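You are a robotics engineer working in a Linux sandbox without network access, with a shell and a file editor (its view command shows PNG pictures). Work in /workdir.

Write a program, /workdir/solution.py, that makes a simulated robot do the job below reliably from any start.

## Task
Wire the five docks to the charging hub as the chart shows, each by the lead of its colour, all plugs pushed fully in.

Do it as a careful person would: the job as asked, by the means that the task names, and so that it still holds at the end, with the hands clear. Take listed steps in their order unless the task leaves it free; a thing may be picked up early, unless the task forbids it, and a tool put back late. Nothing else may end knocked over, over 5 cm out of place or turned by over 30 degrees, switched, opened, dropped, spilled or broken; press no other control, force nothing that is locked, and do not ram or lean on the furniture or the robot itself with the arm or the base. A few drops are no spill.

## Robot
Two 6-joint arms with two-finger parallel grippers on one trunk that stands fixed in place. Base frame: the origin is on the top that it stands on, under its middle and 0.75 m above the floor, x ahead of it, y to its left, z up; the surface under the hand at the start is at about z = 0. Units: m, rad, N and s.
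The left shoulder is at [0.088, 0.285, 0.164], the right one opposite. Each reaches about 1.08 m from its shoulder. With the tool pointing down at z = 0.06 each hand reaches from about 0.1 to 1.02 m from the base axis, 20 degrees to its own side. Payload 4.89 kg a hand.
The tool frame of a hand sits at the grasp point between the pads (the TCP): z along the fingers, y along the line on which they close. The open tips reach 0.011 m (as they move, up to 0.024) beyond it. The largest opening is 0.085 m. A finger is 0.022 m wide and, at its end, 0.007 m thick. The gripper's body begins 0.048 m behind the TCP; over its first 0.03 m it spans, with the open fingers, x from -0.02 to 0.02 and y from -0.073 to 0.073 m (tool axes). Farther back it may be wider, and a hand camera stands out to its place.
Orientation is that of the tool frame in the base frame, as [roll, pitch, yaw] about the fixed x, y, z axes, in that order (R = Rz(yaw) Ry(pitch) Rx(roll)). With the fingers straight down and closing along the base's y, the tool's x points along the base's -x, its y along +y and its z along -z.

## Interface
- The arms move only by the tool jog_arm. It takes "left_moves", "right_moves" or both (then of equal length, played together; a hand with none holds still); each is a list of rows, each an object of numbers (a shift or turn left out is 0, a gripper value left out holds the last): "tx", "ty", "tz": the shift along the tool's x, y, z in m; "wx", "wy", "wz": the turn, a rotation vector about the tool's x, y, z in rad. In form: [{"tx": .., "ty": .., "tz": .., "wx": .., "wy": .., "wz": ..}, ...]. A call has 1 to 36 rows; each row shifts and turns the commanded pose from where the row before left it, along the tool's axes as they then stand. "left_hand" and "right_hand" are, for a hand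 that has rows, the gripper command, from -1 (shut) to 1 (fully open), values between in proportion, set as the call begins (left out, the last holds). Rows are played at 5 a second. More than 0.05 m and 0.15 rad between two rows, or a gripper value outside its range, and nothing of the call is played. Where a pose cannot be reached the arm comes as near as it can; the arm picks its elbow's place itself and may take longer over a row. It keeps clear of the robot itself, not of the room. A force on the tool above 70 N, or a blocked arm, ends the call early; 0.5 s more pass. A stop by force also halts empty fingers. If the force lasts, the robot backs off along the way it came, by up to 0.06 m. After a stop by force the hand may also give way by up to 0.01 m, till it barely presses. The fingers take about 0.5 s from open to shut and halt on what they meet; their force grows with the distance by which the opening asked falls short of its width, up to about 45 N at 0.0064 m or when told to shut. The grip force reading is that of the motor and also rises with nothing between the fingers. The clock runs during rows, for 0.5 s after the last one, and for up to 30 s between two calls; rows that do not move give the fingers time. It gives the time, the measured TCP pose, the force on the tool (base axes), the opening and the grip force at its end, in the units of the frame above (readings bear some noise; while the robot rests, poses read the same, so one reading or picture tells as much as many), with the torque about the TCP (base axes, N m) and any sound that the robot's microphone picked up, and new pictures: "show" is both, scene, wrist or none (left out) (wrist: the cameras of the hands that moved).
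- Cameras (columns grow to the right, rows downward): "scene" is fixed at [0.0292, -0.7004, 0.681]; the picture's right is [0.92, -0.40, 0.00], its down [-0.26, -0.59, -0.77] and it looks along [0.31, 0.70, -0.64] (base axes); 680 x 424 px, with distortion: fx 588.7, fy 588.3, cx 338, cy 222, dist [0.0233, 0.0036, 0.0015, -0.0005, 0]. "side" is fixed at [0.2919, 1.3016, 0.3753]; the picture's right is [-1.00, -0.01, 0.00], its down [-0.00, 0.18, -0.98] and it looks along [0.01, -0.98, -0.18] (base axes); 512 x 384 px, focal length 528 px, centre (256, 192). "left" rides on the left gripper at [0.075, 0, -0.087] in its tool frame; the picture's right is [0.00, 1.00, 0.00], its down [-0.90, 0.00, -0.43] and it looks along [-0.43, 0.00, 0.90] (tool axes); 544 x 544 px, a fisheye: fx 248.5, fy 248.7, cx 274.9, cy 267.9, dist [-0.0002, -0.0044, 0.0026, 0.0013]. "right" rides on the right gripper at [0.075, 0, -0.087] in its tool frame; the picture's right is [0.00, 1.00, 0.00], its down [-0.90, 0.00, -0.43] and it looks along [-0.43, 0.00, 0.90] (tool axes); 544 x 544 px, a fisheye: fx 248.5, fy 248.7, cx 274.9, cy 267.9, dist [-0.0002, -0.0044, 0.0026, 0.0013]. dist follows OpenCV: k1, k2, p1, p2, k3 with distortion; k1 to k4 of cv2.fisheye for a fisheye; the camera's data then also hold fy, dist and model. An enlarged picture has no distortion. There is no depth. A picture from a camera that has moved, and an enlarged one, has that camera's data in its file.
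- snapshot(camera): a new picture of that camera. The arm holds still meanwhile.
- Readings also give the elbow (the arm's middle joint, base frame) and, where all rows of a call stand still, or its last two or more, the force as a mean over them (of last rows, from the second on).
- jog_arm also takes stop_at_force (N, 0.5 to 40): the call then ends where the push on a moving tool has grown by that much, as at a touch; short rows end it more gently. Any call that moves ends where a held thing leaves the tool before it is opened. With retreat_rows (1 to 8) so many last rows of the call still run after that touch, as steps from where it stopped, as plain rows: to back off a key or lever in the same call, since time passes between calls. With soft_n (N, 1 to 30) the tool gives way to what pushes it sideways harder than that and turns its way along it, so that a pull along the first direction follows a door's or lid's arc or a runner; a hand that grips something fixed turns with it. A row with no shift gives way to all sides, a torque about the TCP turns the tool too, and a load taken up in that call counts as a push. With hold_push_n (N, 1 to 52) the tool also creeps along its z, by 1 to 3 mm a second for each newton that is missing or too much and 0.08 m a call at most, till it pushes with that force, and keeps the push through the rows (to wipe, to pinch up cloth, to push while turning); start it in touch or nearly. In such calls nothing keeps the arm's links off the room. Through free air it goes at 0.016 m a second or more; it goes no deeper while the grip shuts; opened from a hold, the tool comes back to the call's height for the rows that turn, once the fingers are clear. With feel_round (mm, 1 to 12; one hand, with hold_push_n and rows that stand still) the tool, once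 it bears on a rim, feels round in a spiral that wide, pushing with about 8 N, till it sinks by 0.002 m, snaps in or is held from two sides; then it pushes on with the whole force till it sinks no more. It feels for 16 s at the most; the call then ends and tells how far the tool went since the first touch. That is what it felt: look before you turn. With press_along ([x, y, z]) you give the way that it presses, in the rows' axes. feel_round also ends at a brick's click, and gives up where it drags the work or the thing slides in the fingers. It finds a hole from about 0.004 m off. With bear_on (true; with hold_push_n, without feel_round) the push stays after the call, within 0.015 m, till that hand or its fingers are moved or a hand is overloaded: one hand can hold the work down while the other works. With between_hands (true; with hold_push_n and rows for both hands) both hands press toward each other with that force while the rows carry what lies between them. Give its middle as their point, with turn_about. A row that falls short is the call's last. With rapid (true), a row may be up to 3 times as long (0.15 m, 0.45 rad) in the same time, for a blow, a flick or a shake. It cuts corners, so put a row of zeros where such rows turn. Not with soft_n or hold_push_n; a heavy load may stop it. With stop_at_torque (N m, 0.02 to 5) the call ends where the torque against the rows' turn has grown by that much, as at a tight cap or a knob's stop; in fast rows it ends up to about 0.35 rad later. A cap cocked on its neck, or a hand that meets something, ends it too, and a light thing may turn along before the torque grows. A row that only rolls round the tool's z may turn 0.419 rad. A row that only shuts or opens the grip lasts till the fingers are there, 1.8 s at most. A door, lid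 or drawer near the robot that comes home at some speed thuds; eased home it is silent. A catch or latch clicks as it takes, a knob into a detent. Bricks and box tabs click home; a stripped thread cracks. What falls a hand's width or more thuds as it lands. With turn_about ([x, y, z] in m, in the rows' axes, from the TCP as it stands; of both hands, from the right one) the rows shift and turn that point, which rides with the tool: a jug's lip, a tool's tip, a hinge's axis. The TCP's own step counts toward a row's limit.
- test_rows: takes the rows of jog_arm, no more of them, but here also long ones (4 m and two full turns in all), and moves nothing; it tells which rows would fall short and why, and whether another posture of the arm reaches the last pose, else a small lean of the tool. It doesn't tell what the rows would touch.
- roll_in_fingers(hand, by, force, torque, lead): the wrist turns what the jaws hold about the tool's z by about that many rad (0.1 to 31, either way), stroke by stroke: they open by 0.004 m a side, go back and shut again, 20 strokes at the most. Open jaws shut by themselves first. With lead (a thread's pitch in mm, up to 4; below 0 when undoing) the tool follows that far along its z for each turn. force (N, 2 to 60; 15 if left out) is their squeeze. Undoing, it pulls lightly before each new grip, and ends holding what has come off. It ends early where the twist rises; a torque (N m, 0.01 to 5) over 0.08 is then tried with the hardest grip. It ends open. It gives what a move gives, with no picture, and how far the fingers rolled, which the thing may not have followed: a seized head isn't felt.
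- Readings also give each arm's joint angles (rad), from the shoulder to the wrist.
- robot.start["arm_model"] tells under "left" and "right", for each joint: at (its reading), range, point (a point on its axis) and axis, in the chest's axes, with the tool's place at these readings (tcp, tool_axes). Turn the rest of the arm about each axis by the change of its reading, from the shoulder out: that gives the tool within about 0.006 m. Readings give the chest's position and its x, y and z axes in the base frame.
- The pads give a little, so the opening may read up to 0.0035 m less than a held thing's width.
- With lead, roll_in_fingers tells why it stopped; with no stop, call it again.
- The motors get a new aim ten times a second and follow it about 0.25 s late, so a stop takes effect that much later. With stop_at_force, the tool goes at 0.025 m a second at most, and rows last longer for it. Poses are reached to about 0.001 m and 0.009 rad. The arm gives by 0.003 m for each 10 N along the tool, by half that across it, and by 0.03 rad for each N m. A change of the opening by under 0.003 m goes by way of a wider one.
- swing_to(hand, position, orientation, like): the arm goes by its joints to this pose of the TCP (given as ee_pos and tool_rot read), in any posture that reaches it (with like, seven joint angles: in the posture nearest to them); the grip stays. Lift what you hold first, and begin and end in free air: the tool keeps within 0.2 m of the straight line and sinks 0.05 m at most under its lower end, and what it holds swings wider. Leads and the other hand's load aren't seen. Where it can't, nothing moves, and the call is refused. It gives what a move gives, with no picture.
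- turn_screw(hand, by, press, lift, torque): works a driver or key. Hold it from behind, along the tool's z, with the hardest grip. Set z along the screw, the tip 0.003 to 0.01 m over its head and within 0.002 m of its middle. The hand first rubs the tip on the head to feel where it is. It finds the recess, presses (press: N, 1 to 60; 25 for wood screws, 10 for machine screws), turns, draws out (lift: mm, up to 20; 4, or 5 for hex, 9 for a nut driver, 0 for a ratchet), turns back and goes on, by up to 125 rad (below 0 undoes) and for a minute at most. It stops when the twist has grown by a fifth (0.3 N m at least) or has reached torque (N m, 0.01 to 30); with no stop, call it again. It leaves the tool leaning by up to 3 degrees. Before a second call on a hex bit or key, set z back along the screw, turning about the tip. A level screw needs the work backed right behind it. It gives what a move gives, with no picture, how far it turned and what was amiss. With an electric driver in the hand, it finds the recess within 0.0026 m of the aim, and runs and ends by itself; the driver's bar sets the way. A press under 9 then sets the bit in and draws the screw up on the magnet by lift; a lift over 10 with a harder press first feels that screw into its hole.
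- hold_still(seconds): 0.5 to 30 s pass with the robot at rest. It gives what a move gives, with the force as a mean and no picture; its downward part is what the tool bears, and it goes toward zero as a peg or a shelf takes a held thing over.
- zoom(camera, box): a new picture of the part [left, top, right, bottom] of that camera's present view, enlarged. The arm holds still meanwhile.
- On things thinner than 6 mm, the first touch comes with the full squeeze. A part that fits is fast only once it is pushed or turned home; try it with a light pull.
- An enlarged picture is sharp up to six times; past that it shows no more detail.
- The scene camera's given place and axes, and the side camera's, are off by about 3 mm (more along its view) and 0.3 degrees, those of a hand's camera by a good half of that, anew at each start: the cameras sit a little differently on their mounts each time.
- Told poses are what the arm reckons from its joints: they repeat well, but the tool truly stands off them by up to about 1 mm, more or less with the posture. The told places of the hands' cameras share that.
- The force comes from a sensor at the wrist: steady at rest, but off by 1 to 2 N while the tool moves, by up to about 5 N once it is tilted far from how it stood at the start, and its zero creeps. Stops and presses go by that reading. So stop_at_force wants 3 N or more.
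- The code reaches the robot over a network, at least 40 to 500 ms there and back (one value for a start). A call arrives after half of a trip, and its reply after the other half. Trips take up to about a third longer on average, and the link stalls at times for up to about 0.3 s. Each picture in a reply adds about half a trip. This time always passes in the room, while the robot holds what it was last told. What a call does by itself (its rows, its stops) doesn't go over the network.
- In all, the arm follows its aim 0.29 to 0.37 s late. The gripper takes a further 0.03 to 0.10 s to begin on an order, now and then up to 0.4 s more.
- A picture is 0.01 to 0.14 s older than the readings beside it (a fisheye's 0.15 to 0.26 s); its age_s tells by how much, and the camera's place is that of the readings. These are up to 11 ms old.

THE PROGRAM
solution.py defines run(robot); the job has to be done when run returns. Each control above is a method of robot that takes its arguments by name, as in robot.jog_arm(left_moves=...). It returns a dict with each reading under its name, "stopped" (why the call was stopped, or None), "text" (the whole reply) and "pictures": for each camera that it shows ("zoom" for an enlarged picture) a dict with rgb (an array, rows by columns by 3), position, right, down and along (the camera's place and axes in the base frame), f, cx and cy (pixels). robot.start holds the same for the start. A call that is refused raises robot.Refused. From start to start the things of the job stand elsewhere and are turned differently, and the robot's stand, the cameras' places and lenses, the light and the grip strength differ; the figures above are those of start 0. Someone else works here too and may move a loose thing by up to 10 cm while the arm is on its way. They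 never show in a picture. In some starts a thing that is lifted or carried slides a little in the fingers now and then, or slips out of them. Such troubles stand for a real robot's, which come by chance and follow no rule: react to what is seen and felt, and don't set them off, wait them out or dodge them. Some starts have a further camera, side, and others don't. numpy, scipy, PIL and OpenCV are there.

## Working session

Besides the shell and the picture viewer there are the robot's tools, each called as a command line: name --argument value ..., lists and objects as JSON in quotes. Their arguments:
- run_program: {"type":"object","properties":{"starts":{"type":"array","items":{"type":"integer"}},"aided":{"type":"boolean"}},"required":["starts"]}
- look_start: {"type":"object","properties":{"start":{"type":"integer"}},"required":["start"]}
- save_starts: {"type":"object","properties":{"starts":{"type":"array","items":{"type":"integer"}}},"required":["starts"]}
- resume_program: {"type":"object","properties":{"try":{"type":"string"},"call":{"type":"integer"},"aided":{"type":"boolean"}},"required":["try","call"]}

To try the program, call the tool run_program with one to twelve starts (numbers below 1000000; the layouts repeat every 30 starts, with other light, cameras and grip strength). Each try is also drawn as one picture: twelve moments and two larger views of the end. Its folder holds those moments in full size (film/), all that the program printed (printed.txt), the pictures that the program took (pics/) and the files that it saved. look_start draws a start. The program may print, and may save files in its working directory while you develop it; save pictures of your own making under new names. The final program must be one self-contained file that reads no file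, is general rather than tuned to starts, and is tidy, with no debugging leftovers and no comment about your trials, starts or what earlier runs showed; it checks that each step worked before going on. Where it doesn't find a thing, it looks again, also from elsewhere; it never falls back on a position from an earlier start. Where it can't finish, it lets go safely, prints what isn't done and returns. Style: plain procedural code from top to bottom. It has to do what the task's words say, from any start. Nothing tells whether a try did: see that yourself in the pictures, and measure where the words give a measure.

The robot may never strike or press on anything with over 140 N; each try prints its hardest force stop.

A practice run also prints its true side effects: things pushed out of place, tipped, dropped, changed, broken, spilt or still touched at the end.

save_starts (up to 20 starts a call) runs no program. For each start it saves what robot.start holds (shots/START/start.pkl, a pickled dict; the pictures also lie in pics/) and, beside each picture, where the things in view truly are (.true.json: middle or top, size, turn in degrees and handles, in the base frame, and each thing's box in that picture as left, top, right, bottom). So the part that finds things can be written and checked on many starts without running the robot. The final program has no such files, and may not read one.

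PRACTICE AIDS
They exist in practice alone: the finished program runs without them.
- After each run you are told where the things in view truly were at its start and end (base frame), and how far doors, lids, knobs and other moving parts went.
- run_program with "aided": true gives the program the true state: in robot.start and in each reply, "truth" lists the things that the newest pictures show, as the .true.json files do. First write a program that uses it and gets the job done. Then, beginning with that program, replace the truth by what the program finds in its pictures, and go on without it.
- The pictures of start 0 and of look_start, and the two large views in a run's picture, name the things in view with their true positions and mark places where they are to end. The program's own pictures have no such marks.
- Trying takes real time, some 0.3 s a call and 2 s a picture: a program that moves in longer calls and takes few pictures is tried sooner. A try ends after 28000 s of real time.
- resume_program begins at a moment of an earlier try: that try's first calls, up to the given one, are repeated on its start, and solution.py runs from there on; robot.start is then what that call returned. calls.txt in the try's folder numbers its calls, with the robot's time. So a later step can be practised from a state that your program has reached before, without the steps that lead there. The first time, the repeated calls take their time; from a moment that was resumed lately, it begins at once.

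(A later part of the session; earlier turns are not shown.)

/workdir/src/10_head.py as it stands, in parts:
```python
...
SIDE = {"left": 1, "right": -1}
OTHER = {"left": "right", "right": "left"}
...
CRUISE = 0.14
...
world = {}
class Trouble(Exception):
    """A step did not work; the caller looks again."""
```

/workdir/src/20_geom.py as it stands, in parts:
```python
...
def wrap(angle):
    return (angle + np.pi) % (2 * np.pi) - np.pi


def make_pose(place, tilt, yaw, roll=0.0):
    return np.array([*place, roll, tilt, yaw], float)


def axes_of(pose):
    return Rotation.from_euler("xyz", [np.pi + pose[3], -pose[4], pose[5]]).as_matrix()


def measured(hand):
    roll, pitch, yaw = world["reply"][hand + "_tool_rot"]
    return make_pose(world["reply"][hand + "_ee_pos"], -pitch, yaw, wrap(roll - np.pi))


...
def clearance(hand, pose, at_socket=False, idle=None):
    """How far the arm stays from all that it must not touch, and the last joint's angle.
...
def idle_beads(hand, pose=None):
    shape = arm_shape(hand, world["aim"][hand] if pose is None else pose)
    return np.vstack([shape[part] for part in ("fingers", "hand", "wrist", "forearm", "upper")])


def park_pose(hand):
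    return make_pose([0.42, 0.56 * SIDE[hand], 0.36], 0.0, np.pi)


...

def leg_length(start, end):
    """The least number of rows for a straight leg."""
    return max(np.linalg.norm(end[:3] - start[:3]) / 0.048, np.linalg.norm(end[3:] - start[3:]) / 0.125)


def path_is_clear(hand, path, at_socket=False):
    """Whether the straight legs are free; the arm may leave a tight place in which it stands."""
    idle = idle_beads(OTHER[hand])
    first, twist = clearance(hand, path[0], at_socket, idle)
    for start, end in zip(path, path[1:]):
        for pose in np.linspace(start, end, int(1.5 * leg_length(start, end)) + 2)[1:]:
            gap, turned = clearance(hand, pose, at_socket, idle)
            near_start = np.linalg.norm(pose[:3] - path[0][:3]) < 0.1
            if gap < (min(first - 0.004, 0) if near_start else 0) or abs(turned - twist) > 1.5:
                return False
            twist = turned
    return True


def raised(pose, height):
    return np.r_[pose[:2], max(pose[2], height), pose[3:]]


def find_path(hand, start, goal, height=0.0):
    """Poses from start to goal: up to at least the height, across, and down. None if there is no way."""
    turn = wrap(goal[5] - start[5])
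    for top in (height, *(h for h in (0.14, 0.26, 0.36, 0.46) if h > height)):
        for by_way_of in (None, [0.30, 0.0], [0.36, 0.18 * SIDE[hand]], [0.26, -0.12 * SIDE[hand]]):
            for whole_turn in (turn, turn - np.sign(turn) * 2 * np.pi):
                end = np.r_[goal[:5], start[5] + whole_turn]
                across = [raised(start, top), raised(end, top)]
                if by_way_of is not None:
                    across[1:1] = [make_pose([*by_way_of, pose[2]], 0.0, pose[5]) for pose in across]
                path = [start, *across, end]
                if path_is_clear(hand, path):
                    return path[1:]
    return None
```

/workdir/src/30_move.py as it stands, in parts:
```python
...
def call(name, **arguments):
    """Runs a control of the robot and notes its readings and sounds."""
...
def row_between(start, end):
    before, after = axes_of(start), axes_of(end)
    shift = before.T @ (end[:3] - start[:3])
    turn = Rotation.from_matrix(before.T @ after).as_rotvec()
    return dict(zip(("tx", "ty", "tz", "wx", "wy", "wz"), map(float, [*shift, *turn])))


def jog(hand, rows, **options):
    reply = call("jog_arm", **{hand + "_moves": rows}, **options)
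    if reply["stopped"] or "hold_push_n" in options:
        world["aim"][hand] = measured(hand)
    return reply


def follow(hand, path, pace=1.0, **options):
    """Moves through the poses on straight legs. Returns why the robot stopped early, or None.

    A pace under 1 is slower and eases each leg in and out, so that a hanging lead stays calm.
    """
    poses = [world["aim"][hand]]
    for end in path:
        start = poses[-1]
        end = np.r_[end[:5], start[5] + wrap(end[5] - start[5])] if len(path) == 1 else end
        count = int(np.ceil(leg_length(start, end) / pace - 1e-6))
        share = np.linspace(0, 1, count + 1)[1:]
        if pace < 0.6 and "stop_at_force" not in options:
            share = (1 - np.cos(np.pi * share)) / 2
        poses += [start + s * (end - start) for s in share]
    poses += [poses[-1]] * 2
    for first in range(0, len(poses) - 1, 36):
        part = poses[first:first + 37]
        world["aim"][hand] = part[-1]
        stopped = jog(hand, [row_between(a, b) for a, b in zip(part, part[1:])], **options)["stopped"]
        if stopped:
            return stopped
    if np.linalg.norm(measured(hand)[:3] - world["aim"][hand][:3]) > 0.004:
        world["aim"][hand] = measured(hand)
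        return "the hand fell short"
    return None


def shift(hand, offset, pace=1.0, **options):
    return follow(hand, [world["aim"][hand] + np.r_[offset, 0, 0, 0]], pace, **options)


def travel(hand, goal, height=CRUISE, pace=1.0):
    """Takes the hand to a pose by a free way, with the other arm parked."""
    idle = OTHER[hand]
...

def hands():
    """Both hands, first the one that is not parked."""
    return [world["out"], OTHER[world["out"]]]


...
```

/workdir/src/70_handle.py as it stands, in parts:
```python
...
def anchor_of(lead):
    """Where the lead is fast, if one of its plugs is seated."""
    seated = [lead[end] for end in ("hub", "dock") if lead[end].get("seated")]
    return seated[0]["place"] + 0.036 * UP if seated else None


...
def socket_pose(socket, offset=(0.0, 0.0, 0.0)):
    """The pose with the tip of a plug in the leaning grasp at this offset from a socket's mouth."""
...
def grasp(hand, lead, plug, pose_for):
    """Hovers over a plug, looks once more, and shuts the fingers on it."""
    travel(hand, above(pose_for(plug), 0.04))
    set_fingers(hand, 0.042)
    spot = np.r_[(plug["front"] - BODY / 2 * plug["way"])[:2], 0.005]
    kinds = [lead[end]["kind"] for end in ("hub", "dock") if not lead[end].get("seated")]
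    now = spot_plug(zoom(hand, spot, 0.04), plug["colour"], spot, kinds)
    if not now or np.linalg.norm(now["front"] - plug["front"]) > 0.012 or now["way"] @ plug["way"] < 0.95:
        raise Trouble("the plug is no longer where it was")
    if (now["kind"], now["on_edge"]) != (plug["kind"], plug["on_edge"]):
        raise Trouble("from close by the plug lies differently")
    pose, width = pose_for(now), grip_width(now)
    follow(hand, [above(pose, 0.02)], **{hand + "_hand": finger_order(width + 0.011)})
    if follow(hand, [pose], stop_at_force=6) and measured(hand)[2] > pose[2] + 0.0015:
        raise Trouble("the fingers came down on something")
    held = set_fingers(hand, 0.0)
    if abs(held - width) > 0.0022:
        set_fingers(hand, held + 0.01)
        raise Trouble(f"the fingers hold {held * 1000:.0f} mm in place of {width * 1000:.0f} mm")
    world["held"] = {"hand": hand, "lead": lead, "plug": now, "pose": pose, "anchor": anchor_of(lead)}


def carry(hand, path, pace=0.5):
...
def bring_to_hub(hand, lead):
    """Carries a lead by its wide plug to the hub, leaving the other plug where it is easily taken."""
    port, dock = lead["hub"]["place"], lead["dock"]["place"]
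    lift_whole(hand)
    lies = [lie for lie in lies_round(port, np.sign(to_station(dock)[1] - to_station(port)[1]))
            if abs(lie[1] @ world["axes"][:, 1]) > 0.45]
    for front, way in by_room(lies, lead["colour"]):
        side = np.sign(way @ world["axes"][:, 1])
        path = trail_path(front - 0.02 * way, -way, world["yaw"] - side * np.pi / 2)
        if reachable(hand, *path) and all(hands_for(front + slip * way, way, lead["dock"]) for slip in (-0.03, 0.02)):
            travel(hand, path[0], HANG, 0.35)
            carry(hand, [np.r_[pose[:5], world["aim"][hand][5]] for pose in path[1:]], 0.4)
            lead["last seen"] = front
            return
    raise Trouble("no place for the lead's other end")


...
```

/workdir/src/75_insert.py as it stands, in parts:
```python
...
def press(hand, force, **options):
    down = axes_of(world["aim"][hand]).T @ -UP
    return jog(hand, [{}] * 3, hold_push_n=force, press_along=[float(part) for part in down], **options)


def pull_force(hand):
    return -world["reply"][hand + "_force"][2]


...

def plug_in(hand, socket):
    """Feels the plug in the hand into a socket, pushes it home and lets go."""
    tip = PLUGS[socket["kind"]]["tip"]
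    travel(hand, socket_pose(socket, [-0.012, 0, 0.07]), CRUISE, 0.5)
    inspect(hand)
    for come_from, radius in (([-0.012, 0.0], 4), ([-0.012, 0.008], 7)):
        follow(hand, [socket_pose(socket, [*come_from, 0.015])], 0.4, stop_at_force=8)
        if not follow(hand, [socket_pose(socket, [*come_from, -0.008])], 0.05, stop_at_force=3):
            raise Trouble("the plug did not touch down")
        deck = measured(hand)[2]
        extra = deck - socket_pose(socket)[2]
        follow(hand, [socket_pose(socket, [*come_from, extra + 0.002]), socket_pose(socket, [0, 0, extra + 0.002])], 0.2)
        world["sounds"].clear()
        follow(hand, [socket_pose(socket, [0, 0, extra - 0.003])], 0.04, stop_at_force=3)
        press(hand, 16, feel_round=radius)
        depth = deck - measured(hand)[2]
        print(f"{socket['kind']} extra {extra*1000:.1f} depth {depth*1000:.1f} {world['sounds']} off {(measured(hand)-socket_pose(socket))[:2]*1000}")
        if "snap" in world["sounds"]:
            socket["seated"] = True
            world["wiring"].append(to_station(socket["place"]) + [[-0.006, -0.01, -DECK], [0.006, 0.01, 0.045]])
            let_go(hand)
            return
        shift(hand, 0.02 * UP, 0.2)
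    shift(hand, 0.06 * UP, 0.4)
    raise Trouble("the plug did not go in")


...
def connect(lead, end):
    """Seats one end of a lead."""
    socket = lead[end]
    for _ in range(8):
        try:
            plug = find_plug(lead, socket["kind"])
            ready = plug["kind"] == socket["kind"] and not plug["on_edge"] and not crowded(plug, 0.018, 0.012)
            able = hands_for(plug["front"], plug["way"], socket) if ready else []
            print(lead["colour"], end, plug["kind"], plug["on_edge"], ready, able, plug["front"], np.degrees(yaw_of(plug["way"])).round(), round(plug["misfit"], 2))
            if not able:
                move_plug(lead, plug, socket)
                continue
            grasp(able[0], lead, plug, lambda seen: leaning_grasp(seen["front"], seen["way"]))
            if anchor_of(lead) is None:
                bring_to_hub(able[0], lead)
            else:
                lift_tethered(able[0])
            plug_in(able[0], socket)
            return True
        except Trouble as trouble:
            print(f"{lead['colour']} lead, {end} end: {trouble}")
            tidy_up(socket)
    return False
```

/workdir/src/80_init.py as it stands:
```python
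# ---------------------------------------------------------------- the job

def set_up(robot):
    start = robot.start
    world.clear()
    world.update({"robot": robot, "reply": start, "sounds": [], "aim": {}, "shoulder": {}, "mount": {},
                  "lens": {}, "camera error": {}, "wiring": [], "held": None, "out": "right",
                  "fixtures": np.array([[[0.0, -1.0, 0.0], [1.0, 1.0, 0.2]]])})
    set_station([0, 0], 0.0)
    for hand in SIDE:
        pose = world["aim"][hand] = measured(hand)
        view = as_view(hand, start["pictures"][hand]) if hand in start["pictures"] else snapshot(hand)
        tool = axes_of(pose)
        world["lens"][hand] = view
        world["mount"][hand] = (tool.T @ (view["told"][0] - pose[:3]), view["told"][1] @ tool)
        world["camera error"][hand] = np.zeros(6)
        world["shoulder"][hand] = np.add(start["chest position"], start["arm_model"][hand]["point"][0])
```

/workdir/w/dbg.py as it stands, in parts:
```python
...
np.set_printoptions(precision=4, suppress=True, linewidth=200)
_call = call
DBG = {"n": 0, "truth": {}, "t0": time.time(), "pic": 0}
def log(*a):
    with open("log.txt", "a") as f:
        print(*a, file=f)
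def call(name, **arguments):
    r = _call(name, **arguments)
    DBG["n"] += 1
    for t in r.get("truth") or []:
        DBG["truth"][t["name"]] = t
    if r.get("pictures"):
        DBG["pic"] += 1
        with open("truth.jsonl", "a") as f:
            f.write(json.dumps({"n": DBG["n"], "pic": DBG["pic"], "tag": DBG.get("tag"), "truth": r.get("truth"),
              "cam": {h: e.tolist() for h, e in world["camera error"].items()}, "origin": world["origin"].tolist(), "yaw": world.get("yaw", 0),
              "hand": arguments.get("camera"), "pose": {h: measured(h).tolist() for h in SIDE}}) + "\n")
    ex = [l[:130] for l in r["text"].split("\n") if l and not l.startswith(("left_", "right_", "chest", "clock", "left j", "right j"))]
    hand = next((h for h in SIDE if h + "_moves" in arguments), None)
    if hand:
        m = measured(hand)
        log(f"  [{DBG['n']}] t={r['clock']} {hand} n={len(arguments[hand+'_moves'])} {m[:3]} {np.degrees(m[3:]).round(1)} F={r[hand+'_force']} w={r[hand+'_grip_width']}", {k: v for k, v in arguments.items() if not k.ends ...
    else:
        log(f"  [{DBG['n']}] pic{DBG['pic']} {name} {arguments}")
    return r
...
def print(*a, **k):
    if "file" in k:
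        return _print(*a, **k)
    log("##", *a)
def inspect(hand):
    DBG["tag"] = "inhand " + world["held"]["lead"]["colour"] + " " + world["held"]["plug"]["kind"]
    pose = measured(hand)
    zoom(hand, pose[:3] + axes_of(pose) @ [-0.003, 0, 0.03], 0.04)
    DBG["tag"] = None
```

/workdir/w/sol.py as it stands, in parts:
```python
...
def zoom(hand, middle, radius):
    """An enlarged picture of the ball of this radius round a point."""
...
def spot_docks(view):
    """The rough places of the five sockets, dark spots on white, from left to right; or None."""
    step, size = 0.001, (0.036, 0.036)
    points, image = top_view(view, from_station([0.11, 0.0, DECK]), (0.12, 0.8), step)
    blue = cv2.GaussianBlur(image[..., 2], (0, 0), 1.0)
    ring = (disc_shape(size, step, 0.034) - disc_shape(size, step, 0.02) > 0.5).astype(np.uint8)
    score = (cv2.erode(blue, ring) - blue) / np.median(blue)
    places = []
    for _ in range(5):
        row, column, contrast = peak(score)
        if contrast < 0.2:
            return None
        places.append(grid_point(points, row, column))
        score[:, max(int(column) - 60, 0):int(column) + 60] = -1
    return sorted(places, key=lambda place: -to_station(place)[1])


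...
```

View /workdir/w/m.png

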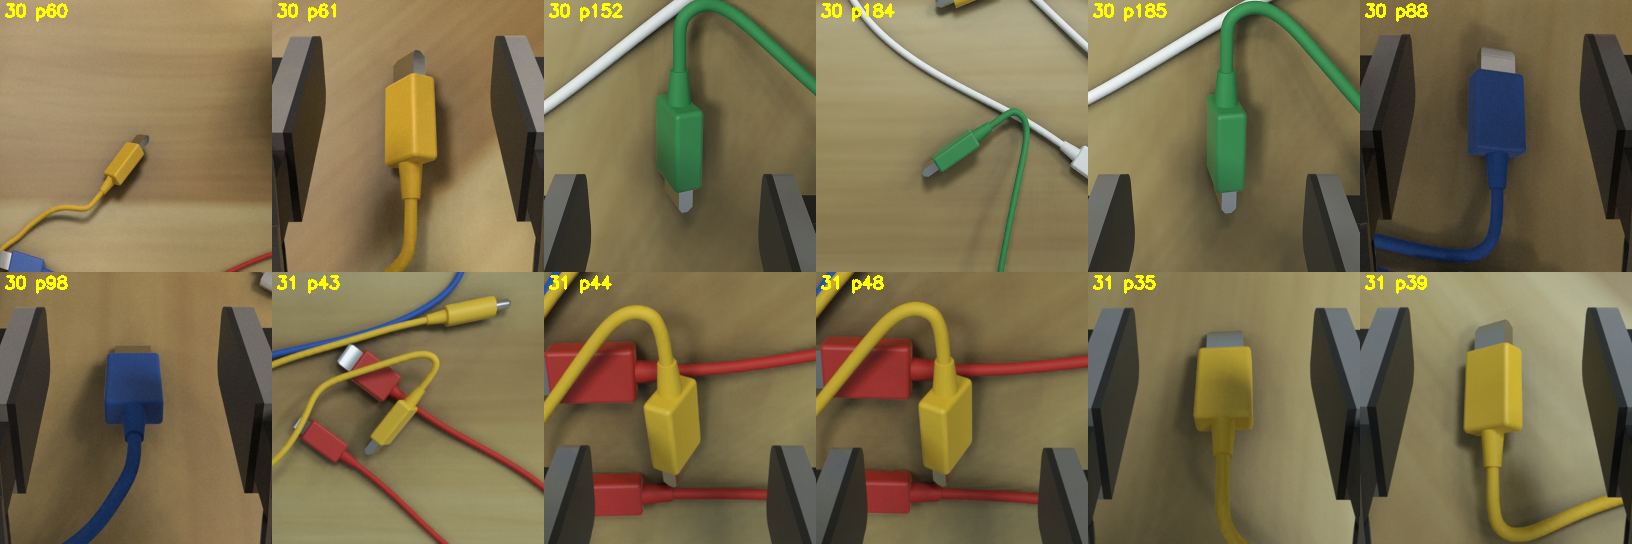

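```bash
cd /workdir; cat > w/ed.py <<'E'
def sub(f,a,b,count=1):
    f='/workdir/'+f; s=open(f).read(); assert s.count(a)>=1,(f,a); assert count==0 or s.count(a)==count,(f,a,s.count(a)); open(f,'w').write(s.replace(a,b))
def between(f,a,b,new):
    f='/workdir/'+f; s=open(f).read(); i=s.index(a); j=s.index(b,i) if b else len(s); open(f,'w').write(s[:i]+new+s[j:])
E
cd w; python3 - <<'E'
from ed import *
between('src/20_geom.py','def leg_length','def raised','''def leg(start, end):
    """The change of pose on a straight leg, turning the short way round."""
    return np.r_[end[:5] - start[:5], wrap(end[5] - start[5])]


def leg_length(start, end):
    """The least number of rows for a straight leg."""
    change = leg(start, end)
    return max(np.linalg.norm(change[:3]) / 0.048, np.linalg.norm(change[3:]) / 0.125)


def path_is_clear(hand, path, at_socket=False):
    """Whether the straight legs are free; the arm may leave a tight place in which it stands."""
    idle = idle_beads(OTHER[hand])
    first, twist = clearance(hand, path[0], at_socket, idle)
    for start, end in zip(path, path[1:]):
        for pose in np.linspace(start, start + leg(start, end), int(1.5 * leg_length(start, end)) + 2)[1:]:
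            gap, turned = clearance(hand, pose, at_socket, idle)
            near_start = np.linalg.norm(pose[:3] - path[0][:3]) < 0.1
            if gap < (min(first - 0.004, 0) if near_start else 0) or abs(turned - twist) > 1.5:
                return False
            twist = turned
    return True


''')
between('src/20_geom.py','def find_path',None,'''def find_path(hand, start, goal, height):
    """Poses from start to goal: up to at least the height, across, and down. None if there is no way."""
    turn = wrap(goal[5] - start[5])
    for top in (height, *(h for h in (CRUISE, 0.26, 0.36, 0.46) if h > height)):
        for by_way_of in (None, [0.30, 0.0], [0.36, 0.18 * SIDE[hand]], [0.26, -0.12 * SIDE[hand]]):
            for whole_turn in (turn, turn - np.sign(turn) * 2 * np.pi):
                across = [raised(start, top), raised(np.r_[goal[:5], start[5] + whole_turn], top)]
                if by_way_of is not None:
                    across[1:1] = [make_pose([*by_way_of, pose[2]], 0.0, pose[5]) for pose in across]
                if abs(whole_turn) > 3:
                    half = len(across) // 2
                    across.insert(half, (across[half - 1] + across[half]) / 2)
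                if path_is_clear(hand, [start, *across, goal]):
                    return [*across, goal]
    return None


''')
sub('src/20_geom.py','world["aim"][hand] if pose is None else pose','measured(hand) if pose is None else pose')
between('src/30_move.py','def jog(','def hands','''def jog(hand, rows, **options):
    return call("jog_arm", **{hand + "_moves": rows}, **options)


def follow(hand, path, pace=1.0, **options):
    """Moves through the poses on straight legs. Returns why the robot stopped early, or None.

    A pace under 0.6 eases each leg in and out, so that a hanging lead stays calm.
    """
    poses = [measured(hand)]
    for end in path:
        start = poses[-1]
        share = np.linspace(0, 1, int(np.ceil(leg_length(start, end) / pace - 1e-6)) + 1)[1:]
        if pace < 0.6 and "stop_at_force" not in options:
            share = (1 - np.cos(np.pi * share)) / 2
        poses += [start + s * leg(start, end) for s in share]
    poses += [poses[-1]] * 2
    rows = [row_between(a, b) for a, b in zip(poses, poses[1:])]
    for first in range(0, len(rows), 36):
        reply = jog(hand, rows[first:first + 36], **options)
        if reply["stopped"]:
            return reply["stopped"]
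        if "out of reach" in reply["text"] and leg_length(measured(hand), poses[:first + 37][-1]) > 0.25:
            return "out of reach"
    return "the hand fell short" if leg_length(measured(hand), poses[-1]) > 0.25 else None


def shift(hand, offset, pace=1.0, **options):
    return follow(hand, [measured(hand) + np.r_[offset, 0, 0, 0]], pace, **options)


def travel(hand, goal, height=CRUISE, pace=1.0):
    """Takes the hand to a pose by a free way, with the other arm parked."""
    idle = OTHER[hand]
    for mover, end, floor in ((idle, park_pose(idle), CRUISE), (hand, goal, height)):
        if leg_length(measured(mover), end) < 0.25:
            continue
        path = find_path(mover, measured(mover), end, floor)
        if path is None:
            raise Trouble(f"no free way for the {mover} hand")
        stopped = follow(mover, path, pace if mover == hand else 1.0)
        if stopped:
            raise Trouble(f"the {mover} hand did not arrive: {stopped}")
    world["out"] = hand


''')
sub('src/80_init.py','pose = world["aim"][hand] = measured(hand)','pose = measured(hand)')
sub('src/80_init.py','"aim": {}, ','')
sub('src/70_handle.py','[np.r_[pose[:5], world["aim"][hand][5]] for pose in path[1:]]','path[1:]',2)
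sub('src/70_handle.py','world["aim"][hand]','measured(hand)',0)
between('src/75_insert.py','def pull_force','def plug_in','')
sub('src/75_insert.py','world["aim"][hand]','measured(hand)',0)
sub('src/70_handle.py','''"pose": pose, "anchor": anchor_of(lead)}
''','''"pose": pose, "anchor": anchor_of(lead)}
    inspect(hand)
''')
sub('src/75_insert.py','''        press(hand, 16, feel_round=radius)
''','''        inspect(hand)
        press(hand, 16, feel_round=radius)
''')
sub('src/75_insert.py','''    travel(hand, socket_pose(socket, [-0.012, 0, 0.07]), CRUISE, 0.5)
    inspect(hand)
''','''    travel(hand, socket_pose(socket, [-0.012, 0, 0.07]), CRUISE, 0.5)
''')
sub('src/75_insert.py','range(8)','range(5)')
between('w/dbg.py','def inspect',None,'''def inspect(hand):
    held = world["held"]
    DBG["tag"] = "inhand " + held["lead"]["colour"] + " " + held["plug"]["kind"]
    pose = measured(hand)
    zoom(hand, pose[:3] + axes_of(pose) @ [-0.003, 0, 0.03], 0.04)
    DBG["tag"] = None
    t = DBG["truth"].get(held["lead"]["colour"] + (" wide" if held["plug"]["kind"] == "wide" else " small") + " plug")
    if t:
        R = axes_of(pose)
        F = axes_of(make_pose([0, 0, 0], held["pose"][4], 0))
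        log("## inhand pic", DBG["pic"], "centre(along,across,up)", (F @ R.T @ (np.array(t["centre"]) - pose[:3]) * 1e3).round(1), "yaw", t["yaw"], "tilt", t["tilt"], "hand tilt", np.degrees(pose[4]).round(1), "w", world["reply"][hand + "_grip_width"])
''')
sub('w/dbg.py','''    DBG["n"] += 1
''','''    DBG["n"] += 1
    if r.get("clock", 0) > CAP:
        log("## CAP")
        raise SystemExit
''')
sub('w/dbg.py','_call = call\n','_call = call\nCAP = 950\n')
sub('w/dbg.py','log("##", *a)','log("##", round(world["reply"]["clock"]), *a)')
sub('w/dbg.py','l[:130]','l[:200]')
E
cd ..; grep -n '"aim"' src/*; ./build.sh w/dbg.py
```

```text
1247 solution.py
```

run_program --starts '[30,31,34,45]' --aided true

```text
start 30: the program ran to its end; ended at 952 s after 390 calls; force stops 0; side effects: none; picture: runs/011_start30/film.png
truly, at the start (base frame, m): red charging lead middle [0.196, 0.275, 0.002]; red wide plug middle [0.205, 0.17, 0.005], turned -163.0 degrees; red small plug middle [0.247, 0.185, 0.004], turned -163.0 degrees; blue charging lead middle [0.259, 0.153, 0.004]; blue wide plug middle [0.171, 0.091, 0.005], turned 164.0 degrees; blue small plug middle [0.213, 0.078, 0.006], turned 164.0 degrees; green charging lead middle [0.204, -0.246, 0.002]; green wide plug middle [0.191, -0.142, 0.005], turned -5.0 degrees; green small plug middle [0.235, -0.147, 0.004], turned -5.0 degrees; yellow charging lead middle [0.386, 0.278, 0.002]; yellow wide plug middle [0.368, 0.175, 0.005], turned -178.0 degrees; yellow small plug middle [0.412, 0.176, 0.006], turned -178.0 degrees; white charging lead middle [0.137, -0.147, 0.002]; white wide plug middle [0.174, -0.049, 0.005], turned -33.0 degrees; white small plug middle [0.21, -0.074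, 0.004], turned -33.0 degrees; docked phone middle [0.548, 0.27, 0.105], turned -90.0 degrees
truly, at the end (base frame, m): red charging lead middle [0.425, 0.158, 0.101]; red wide plug middle [0.373, 0.04, 0.044], turned 90.0 degrees; red small plug middle [0.486, 0.27, 0.045], turned -90.0 degrees; blue charging lead middle [0.473, 0.083, 0.054]; blue wide plug middle [0.374, 0.08, 0.044], turned 90.0 degrees; blue small plug middle [0.486, 0.135, 0.043], turned -85.0 degrees; green charging lead middle [0.456, 0.013, 0.061]; green wide plug middle [0.374, -0.039, 0.044], turned 91.0 degrees; green small plug middle [0.488, 0.0, 0.046], turned 91.0 degrees; yellow charging lead middle [0.477, -0.045, 0.064]; yellow wide plug middle [0.375, 0.001, 0.044], turned 91.0 degrees; yellow small plug middle [0.486, -0.135, 0.043], turned 116.0 degrees; white charging lead middle [0.136, -0.146, 0.002]; white wide plug middle [0.174, -0.049, 0.005], turned -33.0 degrees; white small plug middle [0.21, -0.072, 0.004], turned -37.0 degrees; docked earphone case middle [0.548, 0.0, 0.055], turned -90.0 degrees

start 31: the program ran to its end; ended at 772 s after 391 calls; force stops 0; side effects: none; picture: runs/011_start31/film.png
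truly, at the start (base frame, m): red charging lead middle [0.312, 0.207, 0.002]; red wide plug middle [0.238, 0.133, 0.005], turned 147.0 degrees; red small plug middle [0.275, 0.11, 0.004], turned 147.0 degrees; blue charging lead middle [0.182, 0.113, 0.002]; blue wide plug middle [0.191, 0.008, 0.005], turned -163.0 degrees; blue small plug middle [0.233, 0.02, 0.006], turned -163.0 degrees; green charging lead middle [0.223, -0.411, 0.002]; green wide plug middle [0.177, -0.317, 0.005], turned 14.0 degrees; green small plug middle [0.22, -0.307, 0.004], turned 14.0 degrees; yellow charging lead middle [0.428, 0.173, 0.002]; yellow wide plug middle [0.39, 0.076, 0.005], turned 168.0 degrees; yellow small plug middle [0.433, 0.066, 0.006], turned 168.0 degrees; white charging lead middle [0.296, -0.341, 0.002]; white wide plug middle [0.262, -0.241, 0.005], turned 7.0 degrees; white small plug middle [0.306, -0.237, 0.004], turned 7.0 degrees; docked phone middle [0.548, 0.17, 0.105], turned -90.0 degrees
truly, at the end (base frame, m): red charging lead middle [0.431, 0.057, 0.106]; red wide plug middle [0.374, -0.06, 0.044], turned 91.0 degrees; red small plug middle [0.486, 0.17, 0.045], turned -88.0 degrees; blue charging lead middle [0.472, 0.0, 0.067]; blue wide plug middle [0.373, -0.02, 0.044], turned 89.0 degrees; blue small plug middle [0.486, 0.035, 0.043], turned 134.0 degrees; green charging lead middle [0.223, -0.411, 0.002]; green wide plug middle [0.177, -0.317, 0.005], turned 14.0 degrees; green small plug middle [0.22, -0.307, 0.004], turned 14.0 degrees; yellow charging lead middle [0.463, -0.145, 0.061]; yellow wide plug middle [0.374, -0.1, 0.044], turned 91.0 degrees; yellow small plug middle [0.485, -0.235, 0.044], turned 122.0 degrees; white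 charging lead middle [0.282, 0.001, 0.005]; white wide plug middle [0.198, -0.096, 0.009], turned 45.0 degrees; white small plug middle [0.29, 0.15, 0.004], turned 0.0 degrees; docked reader middle [0.548, -0.37, 0.093], turned -90.0 degrees

start 34: the program ran to its end; ended at 952 s after 373 calls; force stops 0; side effects: none; picture: runs/011_start34/film.png
truly, at the start (base frame, m): red charging lead middle [0.021, 0.159, 0.002]; red wide plug middle [0.068, 0.065, 0.005], turned -141.0 degrees; red small plug middle [0.102, 0.093, 0.004], turned -141.0 degrees; blue charging lead middle [0.178, 0.216, 0.002]; blue wide plug middle [0.201, 0.113, 0.005], turned -155.0 degrees; blue small plug middle [0.241, 0.132, 0.006], turned -155.0 degrees; green charging lead middle [0.146, -0.183, 0.002]; green wide plug middle [0.148, -0.078, 0.005], turned -13.0 degrees; green small plug middle [0.191, -0.089, 0.004], turned -13.0 degrees; yellow charging lead middle [0.337, 0.287, 0.002]; yellow wide plug middle [0.337, 0.181, 0.005], turned -168.0 degrees; yellow small plug middle [0.38, 0.19, 0.006], turned -168.0 degrees; white charging lead middle [0.245, -0.28, 0.002]; white wide plug middle [0.228, -0.176, 0.005], turned -3.0 degrees; white small plug middle [0.272, -0.18, 0.004], turned -3.0 degrees; docked torch middle [0.498, -0.135, 0.088], turned -90.0 degrees
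truly, at the end (base frame, m): red charging lead middle [0.021, 0.159, 0.002]; red wide plug middle [0.068, 0.065, 0.005], turned -141.0 degrees; red small plug middle [0.102, 0.093, 0.004], turned -141.0 degrees; blue charging lead middle [0.422, 0.101, 0.065]; blue wide plug middle [0.323, 0.08, 0.044], turned 90.0 degrees; blue small plug middle [0.436, 0.135, 0.043], turned 115.0 degrees; green charging lead middle [0.418, -0.05, 0.061]; green wide plug middle [0.323, -0.04, 0.044], turned -90.0 degrees; green small plug middle [0.435, 0.0, 0.045], turned 91.0 degrees; yellow charging lead middle [0.294, -0.081, 0.027]; yellow wide plug middle [0.236, -0.015, 0.012], turned -13.0 degrees; yellow small plug middle [0.252, -0.199, 0.007], turned 138.0 degrees; white charging lead middle [0.245, -0.28, 0.002]; white wide plug middle [0.228, -0.176, 0.005], turned -3.0 degrees; white small plug middle [0.272, -0.18, 0.004], turned -2.0 degrees; docked earphone case middle [0.498, 0.0, 0.055], turned -90.0 degrees

start 45: the program ran to its end; ended at 885 s after 403 calls; force stops 0; side effects: none; picture: runs/011_start45/film.png
truly, at the start (base frame, m): red charging lead middle [0.068, 0.217, 0.002]; red wide plug middle [0.02, 0.124, 0.005], turned 165.0 degrees; red small plug middle [0.062, 0.113, 0.004], turned 165.0 degrees; blue charging lead middle [0.138, 0.182, 0.002]; blue wide plug middle [0.126, 0.078, 0.005], turned -174.0 degrees; blue small plug middle [0.17, 0.082, 0.006], turned -174.0 degrees; green charging lead middle [0.226, -0.229, 0.002]; green wide plug middle [0.178, -0.136, 0.005], turned 15.0 degrees; green small plug middle [0.221, -0.126, 0.004], turned 15.0 degrees; yellow charging lead middle [0.283, 0.289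, 0.002]; yellow wide plug middle [0.249, 0.19, 0.005], turned 173.0 degrees; yellow small plug middle [0.293, 0.184, 0.006], turned 173.0 degrees; white charging lead middle [0.151, -0.225, 0.002]; white wide plug middle [0.091, -0.139, 0.005], turned 23.0 degrees; white small plug middle [0.132, -0.123, 0.004], turned 23.0 degrees; docked phone middle [0.448, 0.27, 0.105], turned -90.0 degrees
truly, at the end (base frame, m): red charging lead middle [0.177, -0.081, 0.016]; red wide plug middle [0.187, 0.051, 0.009], turned -82.0 degrees; red small plug middle [0.133, -0.207, 0.007], turned 126.0 degrees; blue charging lead middle [0.372, 0.1, 0.066]; blue wide plug middle [0.273, 0.08, 0.044], turned 90.0 degrees; blue small plug middle [0.385, 0.135, 0.043], turned 128.0 degrees; green charging lead middle [0.159, -0.024, 0.008]; green wide plug middle [0.172, 0.137, 0.007], turned 9.0 degrees; green small plug middle [0.239, -0.158, 0.011], turned -144.0 degrees; yellow charging lead middle [0.353, -0.05, 0.069]; yellow wide plug middle [0.273, 0.0, 0.044], turned 90.0 degrees; yellow small plug middle [0.385, -0.135, 0.044], turned -78.0 degrees; white charging lead middle [0.148, -0.226, 0.003]; white wide plug middle [0.09, -0.139, 0.005], turned 19.0 degrees; white small plug middle [0.131, -0.124, 0.004], turned 21.0 degrees; docked phone middle [0.448, 0.27, 0.105], turned -90.0 degrees
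```

```bash
cd /workdir; ls runs | tail -30; ls -la runs/011_start30 | head; wc -l src/*.py
```

```text
002_start1
004_start0
005_start0
006_start0
007_start0
008_start1
008_start10
008_start12
008_start14
008_start15
008_start16
008_start22
008_start23
008_start25
008_start29
008_start4
008_start9
009_start31
009_start34
009_start39
009_start45
009_start46
009_start55
010_start30
010_start31
011_start30
011_start31
011_start34
011_start45
total 1956
drwxr-xr-x  4 agent agent    4096 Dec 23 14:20 .
drwxr-xr-x 31 agent agent    4096 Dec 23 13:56 ..
-rw-r--r--  1 agent agent    7393 Jan  1  1970 calls.txt
drwxr-xr-x  2 agent agent    4096 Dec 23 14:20 film
-rw-r--r--  1 agent agent 1510264 Jan  1  1970 film.png
-rw-r--r--  1 agent agent   49341 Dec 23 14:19 log.txt
drwxr-xr-x  2 agent agent   12288 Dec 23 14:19 pics
-rw-r--r--  1 agent agent       0 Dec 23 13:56 printed.txt
-rw-r--r--  1 agent agent   57164 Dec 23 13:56 solution.py
   42 src/10_head.py
  189 src/20_geom.py
   81 src/30_move.py
   84 src/40_cam.py
  125 src/50_station.py
   90 src/55_chart.py
  134 src/60_plugs.py
   93 src/65_survey.py
  245 src/70_handle.py
   72 src/75_insert.py
   19 src/80_init.py
   25 src/90_run.py
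 1199 total
```

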